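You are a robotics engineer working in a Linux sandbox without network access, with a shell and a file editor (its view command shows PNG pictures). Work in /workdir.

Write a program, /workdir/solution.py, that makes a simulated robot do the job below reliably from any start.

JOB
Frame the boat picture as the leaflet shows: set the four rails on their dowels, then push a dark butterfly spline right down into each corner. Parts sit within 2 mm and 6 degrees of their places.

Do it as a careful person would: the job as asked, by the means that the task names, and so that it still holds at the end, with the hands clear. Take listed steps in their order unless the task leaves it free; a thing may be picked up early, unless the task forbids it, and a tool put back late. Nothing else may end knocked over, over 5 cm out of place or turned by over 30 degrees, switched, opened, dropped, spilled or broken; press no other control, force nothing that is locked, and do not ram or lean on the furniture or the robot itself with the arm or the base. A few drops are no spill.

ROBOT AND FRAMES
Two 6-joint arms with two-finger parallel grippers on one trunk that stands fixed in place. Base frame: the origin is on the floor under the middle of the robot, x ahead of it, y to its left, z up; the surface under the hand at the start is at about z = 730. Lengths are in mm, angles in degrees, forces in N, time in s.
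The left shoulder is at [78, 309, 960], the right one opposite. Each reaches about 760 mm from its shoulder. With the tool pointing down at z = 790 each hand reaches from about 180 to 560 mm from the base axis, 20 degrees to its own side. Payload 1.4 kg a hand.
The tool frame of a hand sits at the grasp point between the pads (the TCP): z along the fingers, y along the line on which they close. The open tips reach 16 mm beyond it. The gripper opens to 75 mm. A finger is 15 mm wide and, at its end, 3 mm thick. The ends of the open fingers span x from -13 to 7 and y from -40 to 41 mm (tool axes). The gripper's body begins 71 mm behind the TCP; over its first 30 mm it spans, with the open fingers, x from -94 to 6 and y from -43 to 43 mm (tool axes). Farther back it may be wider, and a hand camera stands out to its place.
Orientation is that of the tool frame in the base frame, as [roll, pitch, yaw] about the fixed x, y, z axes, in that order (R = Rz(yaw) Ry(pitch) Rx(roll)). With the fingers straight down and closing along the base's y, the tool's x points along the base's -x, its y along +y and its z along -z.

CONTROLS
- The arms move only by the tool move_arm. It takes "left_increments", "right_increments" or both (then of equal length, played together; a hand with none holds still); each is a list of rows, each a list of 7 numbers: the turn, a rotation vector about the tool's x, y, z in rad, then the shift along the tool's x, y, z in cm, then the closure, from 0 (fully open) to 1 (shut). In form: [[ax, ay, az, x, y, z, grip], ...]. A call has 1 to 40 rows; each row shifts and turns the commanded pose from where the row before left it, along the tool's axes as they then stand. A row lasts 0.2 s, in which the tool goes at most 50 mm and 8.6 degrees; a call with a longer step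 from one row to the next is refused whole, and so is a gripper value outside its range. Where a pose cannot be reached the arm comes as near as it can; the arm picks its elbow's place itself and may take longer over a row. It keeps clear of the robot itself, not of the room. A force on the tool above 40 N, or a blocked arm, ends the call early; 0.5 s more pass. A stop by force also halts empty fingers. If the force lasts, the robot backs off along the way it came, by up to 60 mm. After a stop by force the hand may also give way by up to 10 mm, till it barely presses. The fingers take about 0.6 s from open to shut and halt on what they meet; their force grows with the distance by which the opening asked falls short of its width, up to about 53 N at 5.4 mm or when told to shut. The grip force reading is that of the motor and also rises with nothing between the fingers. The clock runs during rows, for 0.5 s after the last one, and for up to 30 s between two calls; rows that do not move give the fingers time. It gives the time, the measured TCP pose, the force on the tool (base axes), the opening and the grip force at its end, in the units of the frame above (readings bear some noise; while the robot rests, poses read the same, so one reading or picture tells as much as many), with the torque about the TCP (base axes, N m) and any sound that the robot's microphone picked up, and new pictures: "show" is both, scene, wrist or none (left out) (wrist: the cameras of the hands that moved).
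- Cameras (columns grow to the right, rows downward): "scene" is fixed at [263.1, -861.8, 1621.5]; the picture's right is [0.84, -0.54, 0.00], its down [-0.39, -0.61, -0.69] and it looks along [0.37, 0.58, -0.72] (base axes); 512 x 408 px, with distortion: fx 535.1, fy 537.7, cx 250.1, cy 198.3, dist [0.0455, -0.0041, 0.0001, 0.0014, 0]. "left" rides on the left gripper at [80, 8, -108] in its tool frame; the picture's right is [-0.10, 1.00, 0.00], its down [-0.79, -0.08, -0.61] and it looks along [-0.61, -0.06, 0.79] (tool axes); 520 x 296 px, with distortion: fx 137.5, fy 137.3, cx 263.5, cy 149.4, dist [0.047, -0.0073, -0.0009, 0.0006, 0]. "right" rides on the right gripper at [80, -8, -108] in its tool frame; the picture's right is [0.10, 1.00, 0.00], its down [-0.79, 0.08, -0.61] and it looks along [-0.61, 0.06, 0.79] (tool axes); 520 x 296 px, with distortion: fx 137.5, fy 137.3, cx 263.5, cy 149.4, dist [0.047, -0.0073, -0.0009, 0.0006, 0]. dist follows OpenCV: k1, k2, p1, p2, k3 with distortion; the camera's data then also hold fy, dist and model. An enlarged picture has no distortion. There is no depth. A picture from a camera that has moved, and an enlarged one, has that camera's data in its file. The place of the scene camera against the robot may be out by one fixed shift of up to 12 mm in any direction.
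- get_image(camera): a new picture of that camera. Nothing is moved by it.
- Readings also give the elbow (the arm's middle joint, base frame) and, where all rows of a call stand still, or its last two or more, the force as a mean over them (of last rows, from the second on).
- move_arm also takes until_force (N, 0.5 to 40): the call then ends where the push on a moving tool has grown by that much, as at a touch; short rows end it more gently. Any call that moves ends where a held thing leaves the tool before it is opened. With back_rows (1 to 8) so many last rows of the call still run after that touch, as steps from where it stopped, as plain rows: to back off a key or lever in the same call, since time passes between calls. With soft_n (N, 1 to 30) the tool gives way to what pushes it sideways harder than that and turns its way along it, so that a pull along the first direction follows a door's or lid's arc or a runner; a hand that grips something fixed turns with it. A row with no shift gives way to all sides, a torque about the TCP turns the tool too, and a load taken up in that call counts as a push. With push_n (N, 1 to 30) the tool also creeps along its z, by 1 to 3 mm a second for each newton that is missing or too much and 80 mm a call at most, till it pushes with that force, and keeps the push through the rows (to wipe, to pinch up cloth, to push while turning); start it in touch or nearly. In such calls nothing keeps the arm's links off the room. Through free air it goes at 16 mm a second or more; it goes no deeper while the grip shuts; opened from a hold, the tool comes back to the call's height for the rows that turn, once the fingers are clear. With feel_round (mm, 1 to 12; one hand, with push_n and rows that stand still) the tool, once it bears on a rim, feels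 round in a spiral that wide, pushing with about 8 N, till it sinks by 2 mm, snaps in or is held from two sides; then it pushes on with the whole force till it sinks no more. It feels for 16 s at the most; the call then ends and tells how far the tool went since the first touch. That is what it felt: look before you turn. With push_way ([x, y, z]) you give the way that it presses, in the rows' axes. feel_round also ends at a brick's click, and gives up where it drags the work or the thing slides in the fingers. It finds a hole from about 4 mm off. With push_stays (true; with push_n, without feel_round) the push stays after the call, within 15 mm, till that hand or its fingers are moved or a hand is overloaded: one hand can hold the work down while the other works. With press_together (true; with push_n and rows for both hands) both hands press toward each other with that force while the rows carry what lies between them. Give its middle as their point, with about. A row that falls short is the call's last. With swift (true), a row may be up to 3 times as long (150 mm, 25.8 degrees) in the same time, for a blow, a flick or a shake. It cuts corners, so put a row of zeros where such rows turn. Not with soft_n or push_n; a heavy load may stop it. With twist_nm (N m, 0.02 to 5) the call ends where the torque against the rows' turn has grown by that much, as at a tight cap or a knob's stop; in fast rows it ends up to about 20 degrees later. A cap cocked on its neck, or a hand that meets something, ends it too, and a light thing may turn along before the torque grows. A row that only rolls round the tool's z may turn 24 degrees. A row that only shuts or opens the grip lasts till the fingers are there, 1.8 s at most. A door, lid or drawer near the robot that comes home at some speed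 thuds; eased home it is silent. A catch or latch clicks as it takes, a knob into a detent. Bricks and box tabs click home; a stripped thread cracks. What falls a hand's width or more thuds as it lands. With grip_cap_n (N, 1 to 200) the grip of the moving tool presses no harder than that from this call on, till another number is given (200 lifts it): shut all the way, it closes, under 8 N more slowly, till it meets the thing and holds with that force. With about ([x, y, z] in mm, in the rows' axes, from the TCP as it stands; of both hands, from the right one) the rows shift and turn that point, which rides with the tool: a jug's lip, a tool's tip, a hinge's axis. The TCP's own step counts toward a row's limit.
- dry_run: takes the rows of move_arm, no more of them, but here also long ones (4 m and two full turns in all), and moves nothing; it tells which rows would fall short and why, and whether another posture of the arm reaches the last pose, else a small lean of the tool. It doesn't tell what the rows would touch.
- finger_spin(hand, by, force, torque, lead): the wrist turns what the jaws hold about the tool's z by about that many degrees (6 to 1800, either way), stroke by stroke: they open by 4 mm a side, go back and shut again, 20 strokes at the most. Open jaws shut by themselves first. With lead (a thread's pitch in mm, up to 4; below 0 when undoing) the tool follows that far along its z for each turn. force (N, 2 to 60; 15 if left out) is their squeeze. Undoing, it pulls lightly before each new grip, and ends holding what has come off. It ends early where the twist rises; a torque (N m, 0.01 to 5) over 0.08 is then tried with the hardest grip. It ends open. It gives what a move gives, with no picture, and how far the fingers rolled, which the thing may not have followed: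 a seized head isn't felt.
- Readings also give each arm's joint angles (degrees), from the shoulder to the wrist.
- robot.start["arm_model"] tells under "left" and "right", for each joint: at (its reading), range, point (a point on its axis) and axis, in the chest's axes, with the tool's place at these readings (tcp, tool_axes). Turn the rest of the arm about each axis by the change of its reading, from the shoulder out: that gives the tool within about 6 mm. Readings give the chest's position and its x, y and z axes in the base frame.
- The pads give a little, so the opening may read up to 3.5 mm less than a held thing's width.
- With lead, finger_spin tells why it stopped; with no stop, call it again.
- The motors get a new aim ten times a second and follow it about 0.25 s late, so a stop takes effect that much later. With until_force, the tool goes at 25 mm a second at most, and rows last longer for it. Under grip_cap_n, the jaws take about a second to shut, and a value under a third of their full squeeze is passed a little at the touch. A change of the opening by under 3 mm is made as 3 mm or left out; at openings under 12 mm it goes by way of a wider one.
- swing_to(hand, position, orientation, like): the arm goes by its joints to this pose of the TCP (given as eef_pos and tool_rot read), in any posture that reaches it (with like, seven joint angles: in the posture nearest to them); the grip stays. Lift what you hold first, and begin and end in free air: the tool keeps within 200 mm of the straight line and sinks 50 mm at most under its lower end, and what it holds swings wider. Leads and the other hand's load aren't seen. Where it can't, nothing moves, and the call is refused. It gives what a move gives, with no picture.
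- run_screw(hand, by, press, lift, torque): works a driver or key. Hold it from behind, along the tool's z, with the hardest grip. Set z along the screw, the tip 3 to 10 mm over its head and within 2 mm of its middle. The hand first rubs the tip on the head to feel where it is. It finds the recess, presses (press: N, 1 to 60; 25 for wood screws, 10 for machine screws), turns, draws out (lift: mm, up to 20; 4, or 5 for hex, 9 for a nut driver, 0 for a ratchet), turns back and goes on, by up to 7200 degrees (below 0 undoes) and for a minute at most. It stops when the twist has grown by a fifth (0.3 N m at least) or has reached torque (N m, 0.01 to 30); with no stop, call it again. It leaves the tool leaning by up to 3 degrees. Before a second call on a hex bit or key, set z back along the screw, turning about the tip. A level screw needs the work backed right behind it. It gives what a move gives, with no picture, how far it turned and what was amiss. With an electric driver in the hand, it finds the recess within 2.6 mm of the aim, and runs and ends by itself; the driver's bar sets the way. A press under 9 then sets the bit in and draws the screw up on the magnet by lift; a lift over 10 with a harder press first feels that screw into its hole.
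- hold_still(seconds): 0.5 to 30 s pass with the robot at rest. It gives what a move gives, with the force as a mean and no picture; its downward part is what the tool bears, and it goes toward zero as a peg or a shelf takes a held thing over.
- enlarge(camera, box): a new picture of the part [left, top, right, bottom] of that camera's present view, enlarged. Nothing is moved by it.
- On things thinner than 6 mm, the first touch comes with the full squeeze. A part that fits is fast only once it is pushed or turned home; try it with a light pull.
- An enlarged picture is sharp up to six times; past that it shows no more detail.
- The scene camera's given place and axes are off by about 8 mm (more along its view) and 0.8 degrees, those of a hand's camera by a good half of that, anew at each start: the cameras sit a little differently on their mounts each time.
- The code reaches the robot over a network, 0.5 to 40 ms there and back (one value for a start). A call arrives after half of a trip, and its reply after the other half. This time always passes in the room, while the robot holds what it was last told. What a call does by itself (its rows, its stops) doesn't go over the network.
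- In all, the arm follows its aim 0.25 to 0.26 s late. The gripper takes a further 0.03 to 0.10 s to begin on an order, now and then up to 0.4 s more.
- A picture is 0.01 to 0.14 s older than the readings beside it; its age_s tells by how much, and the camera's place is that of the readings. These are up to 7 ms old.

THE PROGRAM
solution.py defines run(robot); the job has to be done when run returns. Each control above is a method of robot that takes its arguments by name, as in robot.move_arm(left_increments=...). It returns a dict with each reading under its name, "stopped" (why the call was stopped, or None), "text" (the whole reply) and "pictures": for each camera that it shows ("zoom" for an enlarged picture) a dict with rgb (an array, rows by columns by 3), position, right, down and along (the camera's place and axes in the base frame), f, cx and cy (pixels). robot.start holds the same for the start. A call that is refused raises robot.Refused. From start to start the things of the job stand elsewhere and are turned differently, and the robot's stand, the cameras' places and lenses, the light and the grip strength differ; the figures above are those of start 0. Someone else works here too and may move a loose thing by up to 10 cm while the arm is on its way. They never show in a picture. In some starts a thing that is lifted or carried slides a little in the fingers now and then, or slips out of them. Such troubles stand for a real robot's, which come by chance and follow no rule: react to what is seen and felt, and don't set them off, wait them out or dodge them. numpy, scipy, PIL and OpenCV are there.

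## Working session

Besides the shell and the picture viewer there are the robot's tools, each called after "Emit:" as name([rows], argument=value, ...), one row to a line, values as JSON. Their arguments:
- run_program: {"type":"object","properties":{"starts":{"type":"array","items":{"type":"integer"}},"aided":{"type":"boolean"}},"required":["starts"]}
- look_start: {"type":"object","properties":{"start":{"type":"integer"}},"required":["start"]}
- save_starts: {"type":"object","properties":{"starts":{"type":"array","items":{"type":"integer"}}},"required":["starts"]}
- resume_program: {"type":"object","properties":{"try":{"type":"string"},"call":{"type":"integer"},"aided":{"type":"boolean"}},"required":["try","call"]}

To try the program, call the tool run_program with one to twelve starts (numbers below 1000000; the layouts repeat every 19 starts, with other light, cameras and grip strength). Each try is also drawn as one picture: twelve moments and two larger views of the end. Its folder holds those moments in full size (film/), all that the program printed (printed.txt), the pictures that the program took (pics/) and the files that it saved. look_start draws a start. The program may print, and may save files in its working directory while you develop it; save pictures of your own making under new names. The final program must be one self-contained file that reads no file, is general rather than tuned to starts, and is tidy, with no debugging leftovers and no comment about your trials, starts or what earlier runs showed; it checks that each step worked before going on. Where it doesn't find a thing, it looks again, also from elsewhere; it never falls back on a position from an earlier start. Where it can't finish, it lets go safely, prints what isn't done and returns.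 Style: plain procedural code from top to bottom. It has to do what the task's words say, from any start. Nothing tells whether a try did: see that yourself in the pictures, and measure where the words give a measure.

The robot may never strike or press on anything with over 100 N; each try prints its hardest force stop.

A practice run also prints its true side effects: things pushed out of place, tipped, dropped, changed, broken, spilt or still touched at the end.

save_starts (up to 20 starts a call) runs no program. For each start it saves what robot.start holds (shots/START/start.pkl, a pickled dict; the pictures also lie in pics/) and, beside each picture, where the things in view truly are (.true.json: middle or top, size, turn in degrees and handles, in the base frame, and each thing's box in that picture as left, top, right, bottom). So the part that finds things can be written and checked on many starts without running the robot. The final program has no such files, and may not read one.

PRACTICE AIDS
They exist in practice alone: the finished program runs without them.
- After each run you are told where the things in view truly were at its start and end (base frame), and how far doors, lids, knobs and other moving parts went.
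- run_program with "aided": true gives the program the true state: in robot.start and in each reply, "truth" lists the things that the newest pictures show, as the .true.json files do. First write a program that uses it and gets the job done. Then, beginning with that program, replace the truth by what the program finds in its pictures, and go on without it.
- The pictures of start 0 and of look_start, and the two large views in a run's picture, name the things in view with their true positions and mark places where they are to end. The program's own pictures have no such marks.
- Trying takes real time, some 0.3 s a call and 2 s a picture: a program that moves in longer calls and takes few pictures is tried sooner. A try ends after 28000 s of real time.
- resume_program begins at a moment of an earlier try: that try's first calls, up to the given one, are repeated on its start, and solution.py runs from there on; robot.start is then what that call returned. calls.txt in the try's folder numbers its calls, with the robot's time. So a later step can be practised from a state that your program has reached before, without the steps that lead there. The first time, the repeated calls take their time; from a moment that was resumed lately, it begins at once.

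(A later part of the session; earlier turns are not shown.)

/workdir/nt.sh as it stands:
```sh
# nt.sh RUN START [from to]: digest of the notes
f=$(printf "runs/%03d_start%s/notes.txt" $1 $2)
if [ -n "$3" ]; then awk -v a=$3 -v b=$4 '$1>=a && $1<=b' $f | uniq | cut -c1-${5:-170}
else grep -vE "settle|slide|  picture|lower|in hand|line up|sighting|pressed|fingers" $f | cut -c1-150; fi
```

View /workdir/v/a.png

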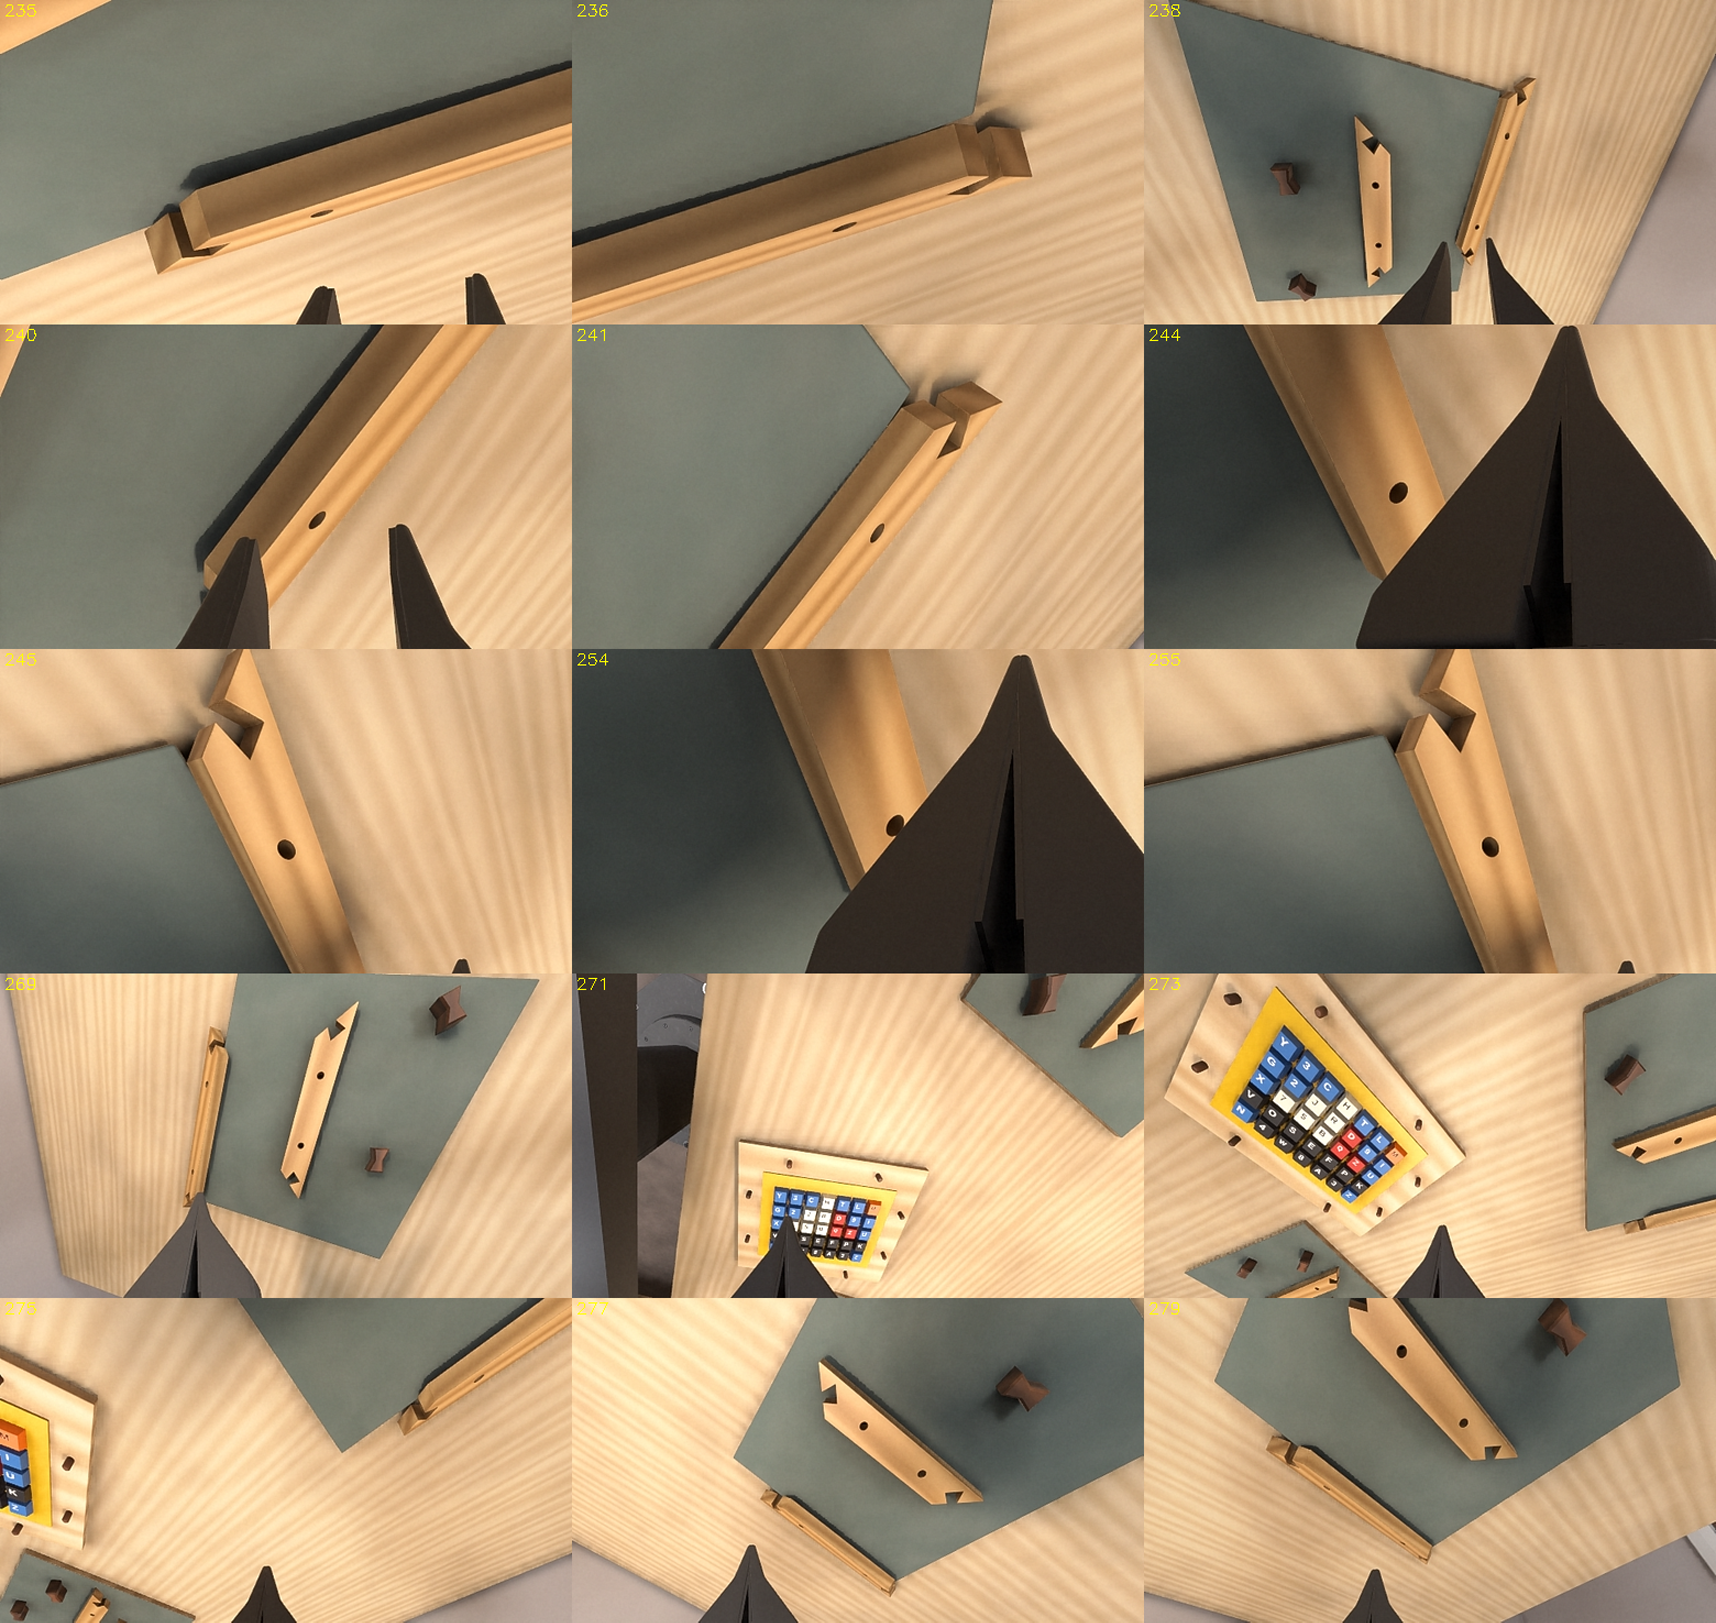

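```bash
cd /workdir; sh nt.sh 14 11 | cut -c1-140 | grep -v "refit.*\[\(0.9\|1.0\)"; grep survey runs/014_start11/notes.txt | head -1
```

```text
97 survey [['spline', 463.0, -226.0, 751.0, 0.99], ['spline', 415.0, -69.0, 741.0, 1.0], ['short', 533.0, -260.0, 745.0, 0.99], ['long', 618
97 tow left 12 31.97 247.04 [-291.1, -87.0, 0.0] [-52.0, 77.0, 4.2] 0 [360.61, 56.56, 68.75, 17.06]
109   shut 5.2 6 [0.9, -1.3, 0.1] [-8.2, 3.3, -0.2]
130 tow left 0 20.73 194.76 [-161.3, -5.2, 0.0] [-52.0, 77.0, 4.2] 0 [374.86, 80.96, 54.09, 15.04]
137   shut 5.2 6 [-0.5, 0.1, -0.1] [6.5, -2.6, 3.5]
152 tow left 0 -5.65 38.23 [49.6, -84.9, 0.0] [-96.0, 33.0, 4.2] 0 [373.86, 39.55, 97.69, -13.09]
161   shut 5.4 6 [-0.3, 0.5, -0.3] [-4.3, 4.4, 2.5]
193   refit spline None
195   refit spline [0.22, 46, [414.0, -71.0, 746.3], [5.1, 2.1, -0.9, -0.9, 3.0, 0.6]]
229 survey [['spline', 463.0, -226.0, 751.0, 0.99], ['short', 533.0, -260.0, 745.0, 0.99], ['long', 618.0, -240.0, 740.0, 0.98], ['spline', 
229 tow right 0 -5.73 88.65 [-26.3, -86.8, 0.0] [-96.0, 33.0, 4.2] 0 [371.57, -51.39, 84.8, -14.44]
237   shut 5.2 6 [-0.4, -0.3, -0.0] [-1.0, 0.0, 3.8]
253 rake [672.9, 417.4, 744.1] 27.0 41.06 [-0.9, -0.3, -0.0] 0
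271 pick left long [632.0, 404.6, 745.5] 21.0 44.0 [46.2, -0.0, -11.7, 0.0, 0.0, -0.0]
284   shut 27.4 28.0 [0.8, -0.8, -0.2] [5.8, 3.2, 0.0]
288 HALTED ['left hand out of reach, approached as far as the arm can: row 16 (row 16: joint 4 at its end (1 is at the shoulder); short by 7
295 set down [300.0, 450.0, 737.2] 0.92
306 pick left long [299.0, 450.6, 738.4] 2.0 44.0 [-3.8, 0.0, -13.1, -0.0, 0.0, -0.0]
316   shut 27.0 28.0 [-0.2, 0.1, 0.7] [-3.3, -2.0, 4.3]
319 put in long 1
343 inspect long 1 0.97 273 [0.08, -0.02, 0.01] [0.0, -0.0, -0.0, -0.2, 0.0, 0.0] 36.08
347   refit long [0.13, 41, [622.4, -235.4, 750.8], [-5.3, 5.9, 9.7, 3.2, -4.0, -0.9]]
350   refit long [0.13, 34, [619.3, -230.8, 743.8], [-9.0, 0.2, 3.9, 7.8, -4.1, -0.4]]
355 pick right long [640.9, -259.2, 744.4] 21.5 44.0 [51.6, 0.5, -13.3, 2.9, -32.2, -0.8]
365   shut 27.0 28.0 [0.6, -0.4, -0.7] [-7.5, 1.1, 0.2]
377 set down [340.0, -375.0, 737.2] 0.83
388 pick right long [340.7, -374.5, 737.4] 0.0 44.0 [-2.6, -0.0, -12.7, 0.0, 0.0, 0.1]
400   shut 27.1 28.0 [1.5, 0.0, 0.8] [-2.8, 0.1, 1.0]
403 put in long 0
432 inspect long 0 0.98 279 [0.11, -0.27, -0.09] [0.1, -0.0, -0.2, -0.2, -0.1, 0.0] 27.8
436   refit short [0.03, 6, [530.4, 382.1, 746.7], [-4.0, 6.3, 0.2, 0.0, -0.4, -1.5]]
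439   refit short [0.03, 11, [542.8, 376.7, 745.9], [-8.0, -6.6, -0.5, 0.7, -0.4, -0.5]]
444 pick left short [466.1, 372.4, 745.9] 0.0 44.0 [-2.6, -0.0, -12.7, -0.0, 0.0, -0.1]
455   shut 26.9 28.0 [-0.8, -1.0, -0.8] [-6.1, 0.5, 1.7]
458 put in short 1
485 inspect short 1 0.96 243 [0.03, 0.03, 0.09] [-0.0, 0.0, 0.1, -0.0, 0.1, 0.0] 29.75
489   refit short [0.33, 109, [534.3, -249.9, 741.0], [-9.6, -2.4, -3.3, -1.5, 1.0, -8.4]]
492   refit short [0.11, 32, [525.1, -265.5, 746.5], [8.2, -5.7, 2.3, 0.1, 0.3, -4.4]]
497 pick right short [554.7, -269.9, 744.9] 0.0 44.0 [2.6, -0.0, -12.7, -0.0, -0.6, 0.0]
511   shut 26.9 28.0 [-0.5, -0.5, 0.3] [10.4, 1.3, 0.2]
512 STOPPED stopped in row 8 (right hand): the held thing left the tool; the commanded pose is now the measured one
512 HALTED []
514 LOST [557.7, -270.1, 809.1]
519 pick right short [564.0, -273.3, 744.6] 2.0 44.0 [3.7, -0.0, -13.1, -0.0, -8.4, -0.0]
532   shut 26.9 28.0 [1.1, 1.1, -0.5] [-0.9, -0.2, 0.2]
535 put in short 0
587 inspect short 0 0.97 258 [0.53, 0.4, 0.45] [0.5, 0.1, 0.4, 0.0, -0.0, 0.1] 33.98
590 pick left spline [464.7, 465.5, 752.5] 0.0 38.0 [-0.0, -2.5, -16.0, -0.0, -0.0, -90.0]
600   shut 20.9 22.0 [0.8, -0.7, -0.2] [-3.1, -1.1, 2.1]
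602 put in spline 0
620 inspect spline 0 0.8 145 [0.53, -0.27, 0.09] [0.2, 0.2, -0.1, 0.5, -1.0, 0.1] 27.64
636 inspect spline 0 0.87 146 [0.39, -0.59, -0.03] [-0.3, 0.1, -0.3, 0.4, -1.6, 1.0] 29.44
638   refit spline [0.0, 0, [445.2, 297.1, 752.3], [0.0, 0.0, 0.0, 0.0, 0.0, 0.0]]
640   refit spline [0.01, 3, [445.8, 295.3, 752.3], [0.1, -1.9, 0.0, -0.6, -1.3, -0.4]]
645   refit spline [0.07, 16, [464.5, -226.1, 751.1], [-1.5, -0.0, 0.1, -0.0, -0.2, -0.2]]
647   refit spline [0.09, 21, [464.3, -224.5, 753.1], [-0.8, -1.5, 2.1, -0.6, 0.8, -5.0]]
651 pick right spline [492.3, -228.2, 749.6] 0.0 38.0 [0.0, -2.5, -16.0, -0.0, -0.0, -90.0]
661   shut 21.0 22.0 [0.5, 0.4, -0.5] [6.8, 1.7, -0.3]
663 put in spline 3
683 inspect spline 3 0.92 156 [0.26, -0.43, -0.31] [-0.0, 0.1, -0.4, 0.6, -0.4, 0.0] 27.24
700 inspect spline 3 0.84 144 [0.41, -0.1, 0.07] [0.1, 0.4, -0.0, -0.1, 0.5, -0.3] 29.65
734 survey [['spline', 480.0, -104.0, 741.0, 0.99], ['spline', 240.0, -553.0, 747.0, 0], ['spline', 381.0, 344.0, 738.0, 0.99], ['spline', 2
737 pick left spline [381.1, 345.0, 738.1] 15.0 38.0 [-0.7, -13.7, -7.0, -40.3, 43.2, 79.1]
746   shut 20.8 22.0 [0.2, -0.9, 0.8] [0.9, 1.1, 1.9]
752 set down [340.0, 475.0, 743.1] 17.67
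762 pick left spline [343.0, 473.0, 744.2] 0.0 38.0 [-0.0, -2.5, -16.0, -0.0, -0.0, -90.0]
771   shut 21.0 22.0 [1.1, -0.1, 0.6] [-3.0, -1.1, 2.0]
773 put in spline 1
804 put in spline 1
818 put in spline 1
840 inspect spline 1 0.85 139 [0.42, 0.06, 0.15] [0.3, 0.0, 0.1, 0.9, -0.2, 0.2] 28.03
857 inspect spline 1 0.9 147 [0.36, 0.34, 0.41] [0.0, 0.3, 0.4, 0.3, -0.2, 0.1] 30.37
860   refit spline [0.88, 165, [480.2, -104.5, 740.3], [-0.2, 0.1, -0.2, 0.1, -0.1, 0.5]]
860 pick right spline [480.2, -104.5, 740.3] 20.0 40.0 [15.0, 2.5, 0.0, -69.3, -69.3, 69.3]
869   shut 23.0 24.0 [-0.2, -0.6, 0.1] [1.2, 2.2, 2.5]
875 set down [340.0, -475.0, 744.7] 75.98
97 survey [['spline', 463.0, -226.0, 751.0, 0.99], ['spline', 415.0, -69.0, 741.0, 1.0], ['short', 533.0, -260.0, 745.0, 0.99], ['long', 618.0, -240.0, 740.0, 0.98], ['spline', 445.0, 297.0, 752.0, 0.96], ['long', 672.0, 418.0, 743.0, 0.91], ['spline', 465.0, 465.0, 752.0, 0.99], ['short', 537.0, 385.0, 747.0, 0.98]] [[534.0, 396.0], [536.0, -222.0]]
```

View /workdir/runs/014_start11/film.png

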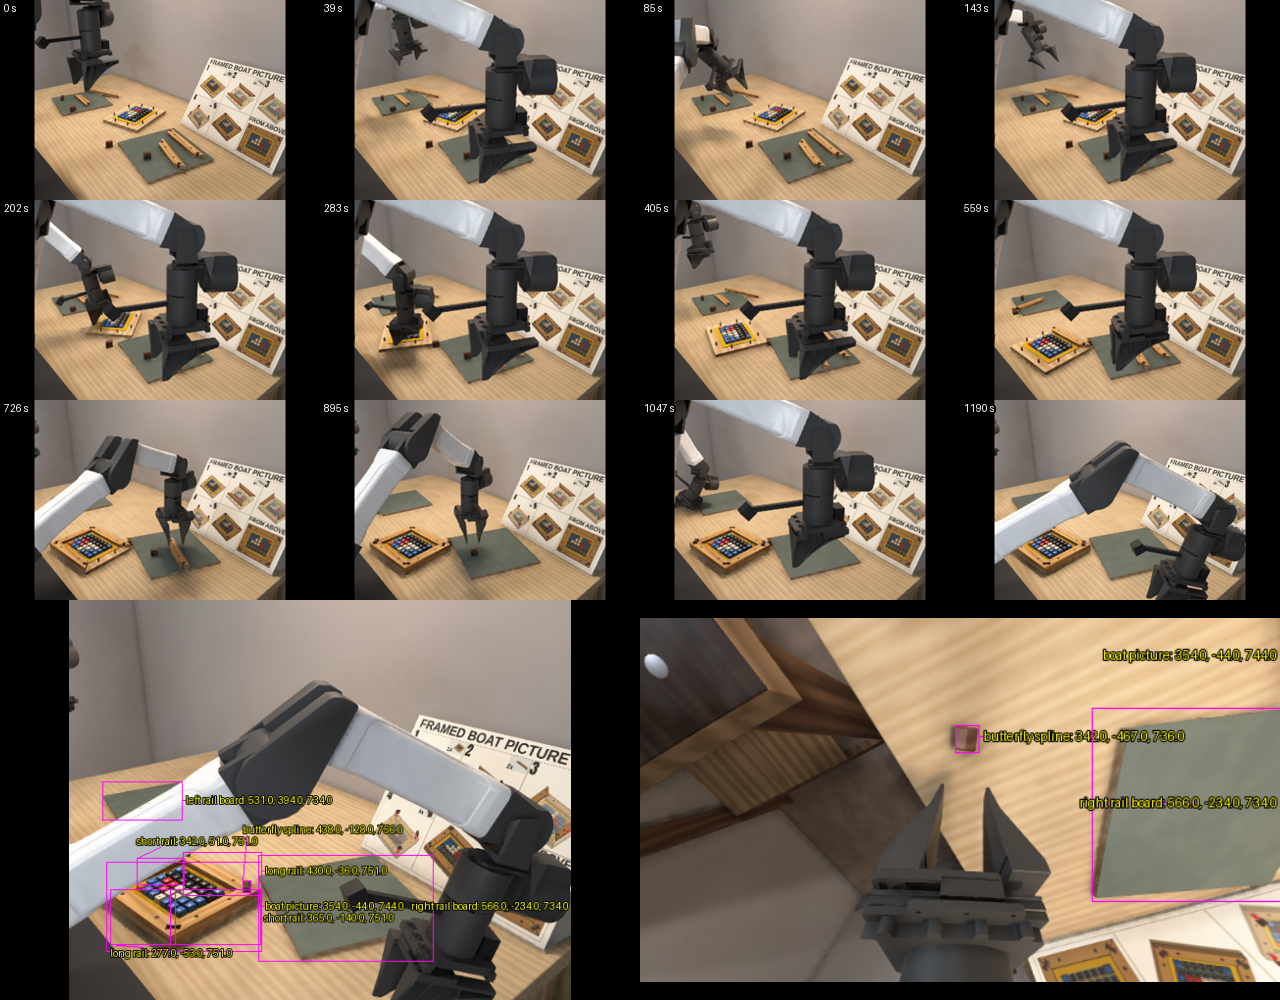

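```bash
cd /workdir; ls; wc -l src/*.py; cat src/a_head.py src/b_arm.py
```

```text
ba.py
dev_tail.py
dump.py
dv.py
e2.py
e3.py
e4.py
e5.py
e6.py
e7.py
e8.py
e9.py
ed.py
g1.py
g10.py
g11.py
g2.py
g3.py
g4.py
g5.py
g6.py
g7.py
g8.py
g9.py
grab.py
j1.py
kin.py
lay.py
ld.py
mk.sh
nt.sh
p1.py
pic.py
pics
q1.py
q10.py
q2.py
q3.py
q4.py
q5.py
q6.py
q7.py
q8.py
q9.py
replay.py
rp.py
runs
sheet.py
shots
sol.py
solution.py
src
start0
t1.py
t2.py
t3.py
t4.py
t5.py
t6.py
t7.py
t8.py
t9.py
trk.py
v
ver
xlib.py
  102 src/a_head.py
  215 src/b_arm.py
  207 src/c_cam.py
  106 src/d_shapes.py
  259 src/e_look.py
  284 src/f_find.py
  271 src/g_plan.py
  361 src/h_do.py
   89 src/z_run.py
 1894 total
"""Frame the boat picture: four rails onto their dowels, then a spline into each corner.

Lengths are in mm and angles in degrees. Poses are 4 x 4 matrices in the base frame.
Everything is found with the hand cameras, by fitting the edges of the parts' shapes.
"""
import functools
import itertools
import math
from types import SimpleNamespace

import cv2
import numpy as np
from scipy.ndimage import gaussian_filter1d

HANDS = ("left", "right")
SIDE = {"left": 1, "right": -1}

# The robot and all that is learnt about the scene during one run.
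W = SimpleNamespace()


# ---------------------------------------------------------------- poses

def rx(deg):
    c, s = math.cos(math.radians(deg)), math.sin(math.radians(deg))
    return np.array([[1, 0, 0], [0, c, -s], [0, s, c]])


def ry(deg):
    c, s = math.cos(math.radians(deg)), math.sin(math.radians(deg))
    return np.array([[c, 0, s], [0, 1, 0], [-s, 0, c]])


def rz(deg):
    c, s = math.cos(math.radians(deg)), math.sin(math.radians(deg))
    return np.array([[c, -s, 0], [s, c, 0], [0, 0, 1]])


def pose(R=None, p=(0, 0, 0)):
    T = np.eye(4)
    if R is not None:
        T[:3, :3] = R
    T[:3, 3] = p
    return T


def inv(T):
    return pose(T[:3, :3].T, -T[:3, :3].T @ T[:3, 3])


def apply(T, points):
    return np.asarray(points, float) @ T[:3, :3].T + T[:3, 3]


def shifted(T, by):
    return pose(T[:3, :3], T[:3, 3] + by)


def raised(T, by):
    return shifted(T, (0, 0, by))


def from_vector(v):
    """Pose from a shift and a rotation vector (rad)."""
    return pose(cv2.Rodrigues(np.array(v[3:], float))[0], v[:3])


def to_vector(T):
    R = T[:3, :3]
    axis = np.array([R[2, 1] - R[1, 2], R[0, 2] - R[2, 0], R[1, 0] - R[0, 1]]) / 2
    sine = np.linalg.norm(axis)
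    return np.r_[T[:3, 3], axis * math.atan2(sine, (np.trace(R) - 1) / 2) / max(sine, 1e-12)]


def apart(A, B):
    """Distance and angle between two poses."""
    cosine = (np.trace(A[:3, :3].T @ B[:3, :3]) - 1) / 2
    return np.linalg.norm(A[:3, 3] - B[:3, 3]), math.degrees(math.acos(np.clip(cosine, -1, 1)))


def bearing(v):
    return math.degrees(math.atan2(v[1], v[0]))


def tilt(v):
    """Angle between a line and the vertical."""
    return math.degrees(math.atan2(math.hypot(v[0], v[1]), abs(v[2])))


def flat(v):
    return np.array([v[0], v[1], 0.0])


def unit(v):
    return np.asarray(v, float) / max(np.linalg.norm(v), 1e-9)


def pointing_down(yaw, pitch=0, roll=0):
    """Tool axes with x along yaw; a positive pitch brings the camera's side down."""
    return rz(yaw) @ rx(180 + roll) @ ry(-pitch)


# ---------------------------------------------------------------- arms

UPPER_ARM, FOREARM, WRIST = 264.0, np.array([-60.0, 0, 245]), 74.0
FLANGE_TO_TCP = np.array([44, 0, 166.3])
STRAIGHTEST = 20.0       # the least angle that the elbow is given
FULL_OPENING = 75.0


def arm_base(hand):
    return W.chest + (60, 300 * SIDE[hand], 0)


def forward(hand, q):
    """Tool pose for the six joint angles."""
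    R = rz(q[0])
    p = arm_base(hand) + R[:, 0] * 20
    R = R @ ry(q[1])
    p = p + R[:, 2] * UPPER_ARM
    R = R @ ry(q[2])
    p = p + R @ FOREARM
    R = R @ ry(q[3])
    p = p + R[:, 2] * WRIST
    R = R @ rx(q[4]) @ rz(q[5])
    return pose(R, p + R @ FLANGE_TO_TCP)


def joints_for(hand, T):
    """Joint angles for a tool pose; beyond the arm's length the elbow's angle goes on falling."""
    w = T[:3, 3] - T[:3, :3] @ FLANGE_TO_TCP - arm_base(hand)
    swing = bearing(w)
    M = rz(-swing) @ T[:3, :3]
    dip = math.atan2(M[0, 2], M[2, 2]) % (2 * math.pi)
    u = math.hypot(w[0], w[1]) - 20 - WRIST * math.sin(dip)
    v = w[2] - WRIST * math.cos(dip)
    fore = math.hypot(FOREARM[0], FOREARM[2])
    cosine = (u * u + v * v - UPPER_ARM ** 2 - fore ** 2) / (2 * UPPER_ARM * fore)
    bend = math.acos(max(cosine, -1)) if cosine < 1 else 1 - cosine
    shoulder = math.atan2(u, v) - math.atan2(fore * math.sin(bend), UPPER_ARM + fore * math.cos(bend))
    elbow = bend + math.atan2(-FOREARM[0], FOREARM[2])
    side = math.asin(max(-1, min(1, -M[1, 2])))
    return np.r_[swing, np.degrees([shoulder, elbow, dip - shoulder - elbow, side, math.atan2(M[1, 0], M[1, 1])])]


def seat_error(hand, errors):
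    """How the arm's base is shifted and tilted. Its errors are six joint offsets, a shift and a tilt."""
    base = pose(None, arm_base(hand))
    return base @ pose(rx(errors[9]) @ ry(errors[10]), errors[6:9]) @ inv(base)


def set_errors(hand, errors):
    W.errors[hand], W.unseat[hand] = errors, inv(seat_error(hand, errors))


def corrected(hand, read, q, errors):
    """The true pose of a tool that is read, or commanded, at a pose with the joint angles q."""
    return seat_error(hand, errors) @ forward(hand, q + errors[:6]) @ inv(forward(hand, q)) @ read


def motor_angles(hand, T):
    return joints_for(hand, W.unseat[hand] @ T) - W.errors[hand][:6]


def slack(hand, T):
    """How many degrees the joints have to spare at a pose; below zero it is out of reach."""
    q = motor_angles(hand, T)
    return min(q[2] - 29, 150 - q[2], 85 - abs(q[3]), 70 - abs(q[4]), 115 - abs(q[5]))


def call(name, **arguments):
    """Use one of the robot's controls. Gives its reply, or None if it is refused."""
    try:
        reply = getattr(W.robot, name)(**arguments)
    except W.robot.Refused as refusal:
        print(f"The robot refused {name}: {refusal}")
        return None
    if "t" in reply:
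        W.now = reply
    return reply


def read_pose(hand):
    roll, pitch, yaw = W.now[hand + "_tool_rot"]
    return pose(rz(yaw) @ ry(pitch) @ rx(roll), W.now[hand + "_eef_pos"])


def read_joints(hand):
    a, s = W.now[hand + "_joint angles"], -SIDE[hand]
    return np.array([s * a[0], a[1], a[3], a[4], s * (a[5] - 90), s * a[6]])


def tool_pose(hand):
    return corrected(hand, read_pose(hand), read_joints(hand), W.errors[hand])


def aimed_pose(hand):
    return corrected(hand, W.aim[hand], joints_for(hand, W.aim[hand]), W.errors[hand])


def opening(hand):
    return W.now[hand + "_gripper_width"]


def play(hand, aims, rest=1):
    """Command the aims row by row. False if the robot stopped early or fell short."""
    rows, at = [], W.aim[hand]
    for aim in aims:
        v = to_vector(inv(at) @ aim)
        rows.append([*map(float, v[3:]), *map(float, v[:3] / 10), W.closure[hand]])
        at = aim
    rows += [[0.0] * 6 + [W.closure[hand]]] * rest
    for first in range(0, len(rows), 40):
        reply = call("move_arm", **{hand + "_increments": rows[first:first + 40]})
        if reply is None or reply["stopped"] or "out of reach" in reply["text"]:
            note("HALTED", reply and [l for l in reply["text"].split("\n") if "out of" in l])  #dev
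            take_bearings(hand)
            return False
    W.aim[hand] = at
    return True


def take_bearings(hand):
    """After a halt the commanded pose isn't known, so command the present pose outright."""
    call("hold_still", seconds=0.5)
    W.aim[hand] = read_pose(hand)
    call("swing_to", hand=hand, position=W.now[hand + "_eef_pos"], orientation=W.now[hand + "_tool_rot"],
         like=W.now[hand + "_joint angles"])


def attainable(hand, aim):
    """An aim, drawn in toward the arm and turned back from the wrist's stop as far as the joints need."""
    inward = -rz(joints_for(hand, aim)[0])[:, 0]
    for shift in np.arange(0, 90, 0.5):
        q = joints_for(hand, shifted(aim, shift * inward))
        if q[2] > STRAIGHTEST - 0.01 and q[3] < 87:
            return forward(hand, np.r_[q[:5], np.clip(q[5], -116.5, 116.5)])
    return aim


def path_to(hand, start, goal, speed):
    """Aims from start to goal: the wrist swings round the arm's base and the tool's height changes evenly."""
    goal = attainable(hand, goal)
    q0, q1 = joints_for(hand, start), joints_for(hand, goal)
    base = arm_base(hand)
    r0, r1 = (np.linalg.norm((apply(T, -FLANGE_TO_TCP) - base)[:2]) for T in (start, goal))
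    count = max(1, math.ceil(apart(start, goal)[0] / speed))
    while True:
        aims = []
        for s in np.arange(1, count) / count:
            q = q0 + s * (q1 - q0)
            R = forward(hand, q)[:3, :3]
            p = base + rz(q[0])[:, 0] * (r0 + s * (r1 - r0)) + R @ FLANGE_TO_TCP
            aims.append(attainable(hand, pose(R, (p[0], p[1], start[2, 3] + s * (goal[2, 3] - start[2, 3])))))
        aims.append(goal)
        steps = [apart(a, b) for a, b in zip([start] + aims, aims)]
        excess = max(max(d / 45, angle / min(8, speed / 4 + 1)) for d, angle in steps)
        if excess <= 1 or count > 150:
            return aims
        count = math.ceil(count * excess)


def move(hand, *goals, speed=30, rest=1):
    """Take the tool through the goals, at so many mm a row."""
    aims = [W.aim[hand]]
    for goal in goals:
        q = motor_angles(hand, goal)
        q[2] = max(q[2], STRAIGHTEST)
        aims += path_to(hand, aims[-1], forward(hand, q), speed)
    return play(hand, aims[1:], rest)


def nudge(hand, goal):
    """Shift the aim toward what the tool still lacks to a goal nearby. The last few mm count
    half, because the joints make up part of them by themselves."""
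    lack = to_vector(inv(tool_pose(hand)) @ goal)
    lack[:3] -= 0.45 * np.clip(lack[:3], -4, 4)
    lack[3:] *= 0.7
    return play(hand, path_to(hand, W.aim[hand], W.aim[hand] @ from_vector(lack), 6))


def settle(hand, goal, within=1.0):
    """Make up for friction and sag until the tool is at a goal. False if something is in its way."""
    for step in range(6):
        distance, angle = apart(tool_pose(hand), goal)
        note("      settle", (tool_pose(hand) - goal)[:3, 3], angle, (aimed_pose(hand) - goal)[:3, 3], W.now[hand + "_contact_force"])  #dev
        if max(distance, angle) < within + 0.3 * max(step - 1, 0):
            return True
        if not nudge(hand, goal) or apart(tool_pose(hand), aimed_pose(hand))[0] > 11:
            return False
    return apart(tool_pose(hand), goal)[0] < 5


def lift(hand, by, speed=8):
    return play(hand, path_to(hand, W.aim[hand], raised(W.aim[hand], by), speed))


def slide(hand, shift):
    """Drag what the fingers have along the table, then ease off the pull."""
    start, aim = tool_pose(hand)[:3, 3], W.aim[hand]
    for _ in range(int(np.linalg.norm(shift) / 22) + 3):
        lack = start + shift - tool_pose(hand)[:3, 3]
        note("      slide", lack, apart(tool_pose(hand), aim)[1], W.now[hand + "_contact_force"], opening(hand))  #dev
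        step = flat(lack) * min(1, 22 / max(np.linalg.norm(lack), 1)) + (0, 0, 0.6 * lack[2])
        if np.linalg.norm(lack) < 4:
            break
        if not play(hand, path_to(hand, W.aim[hand], shifted(W.aim[hand], step), 8), rest=0):
            return
    eased = shifted(aim, flat(tool_pose(hand)[:3, 3] - start) + (0, 0, (W.aim[hand] - aim)[2, 3]))
    play(hand, path_to(hand, W.aim[hand], eased, 8))


def set_opening(hand, width):
    W.closure[hand] = float(np.clip(1 - width / FULL_OPENING, 0, 1))
    play(hand, [], rest=3)
```

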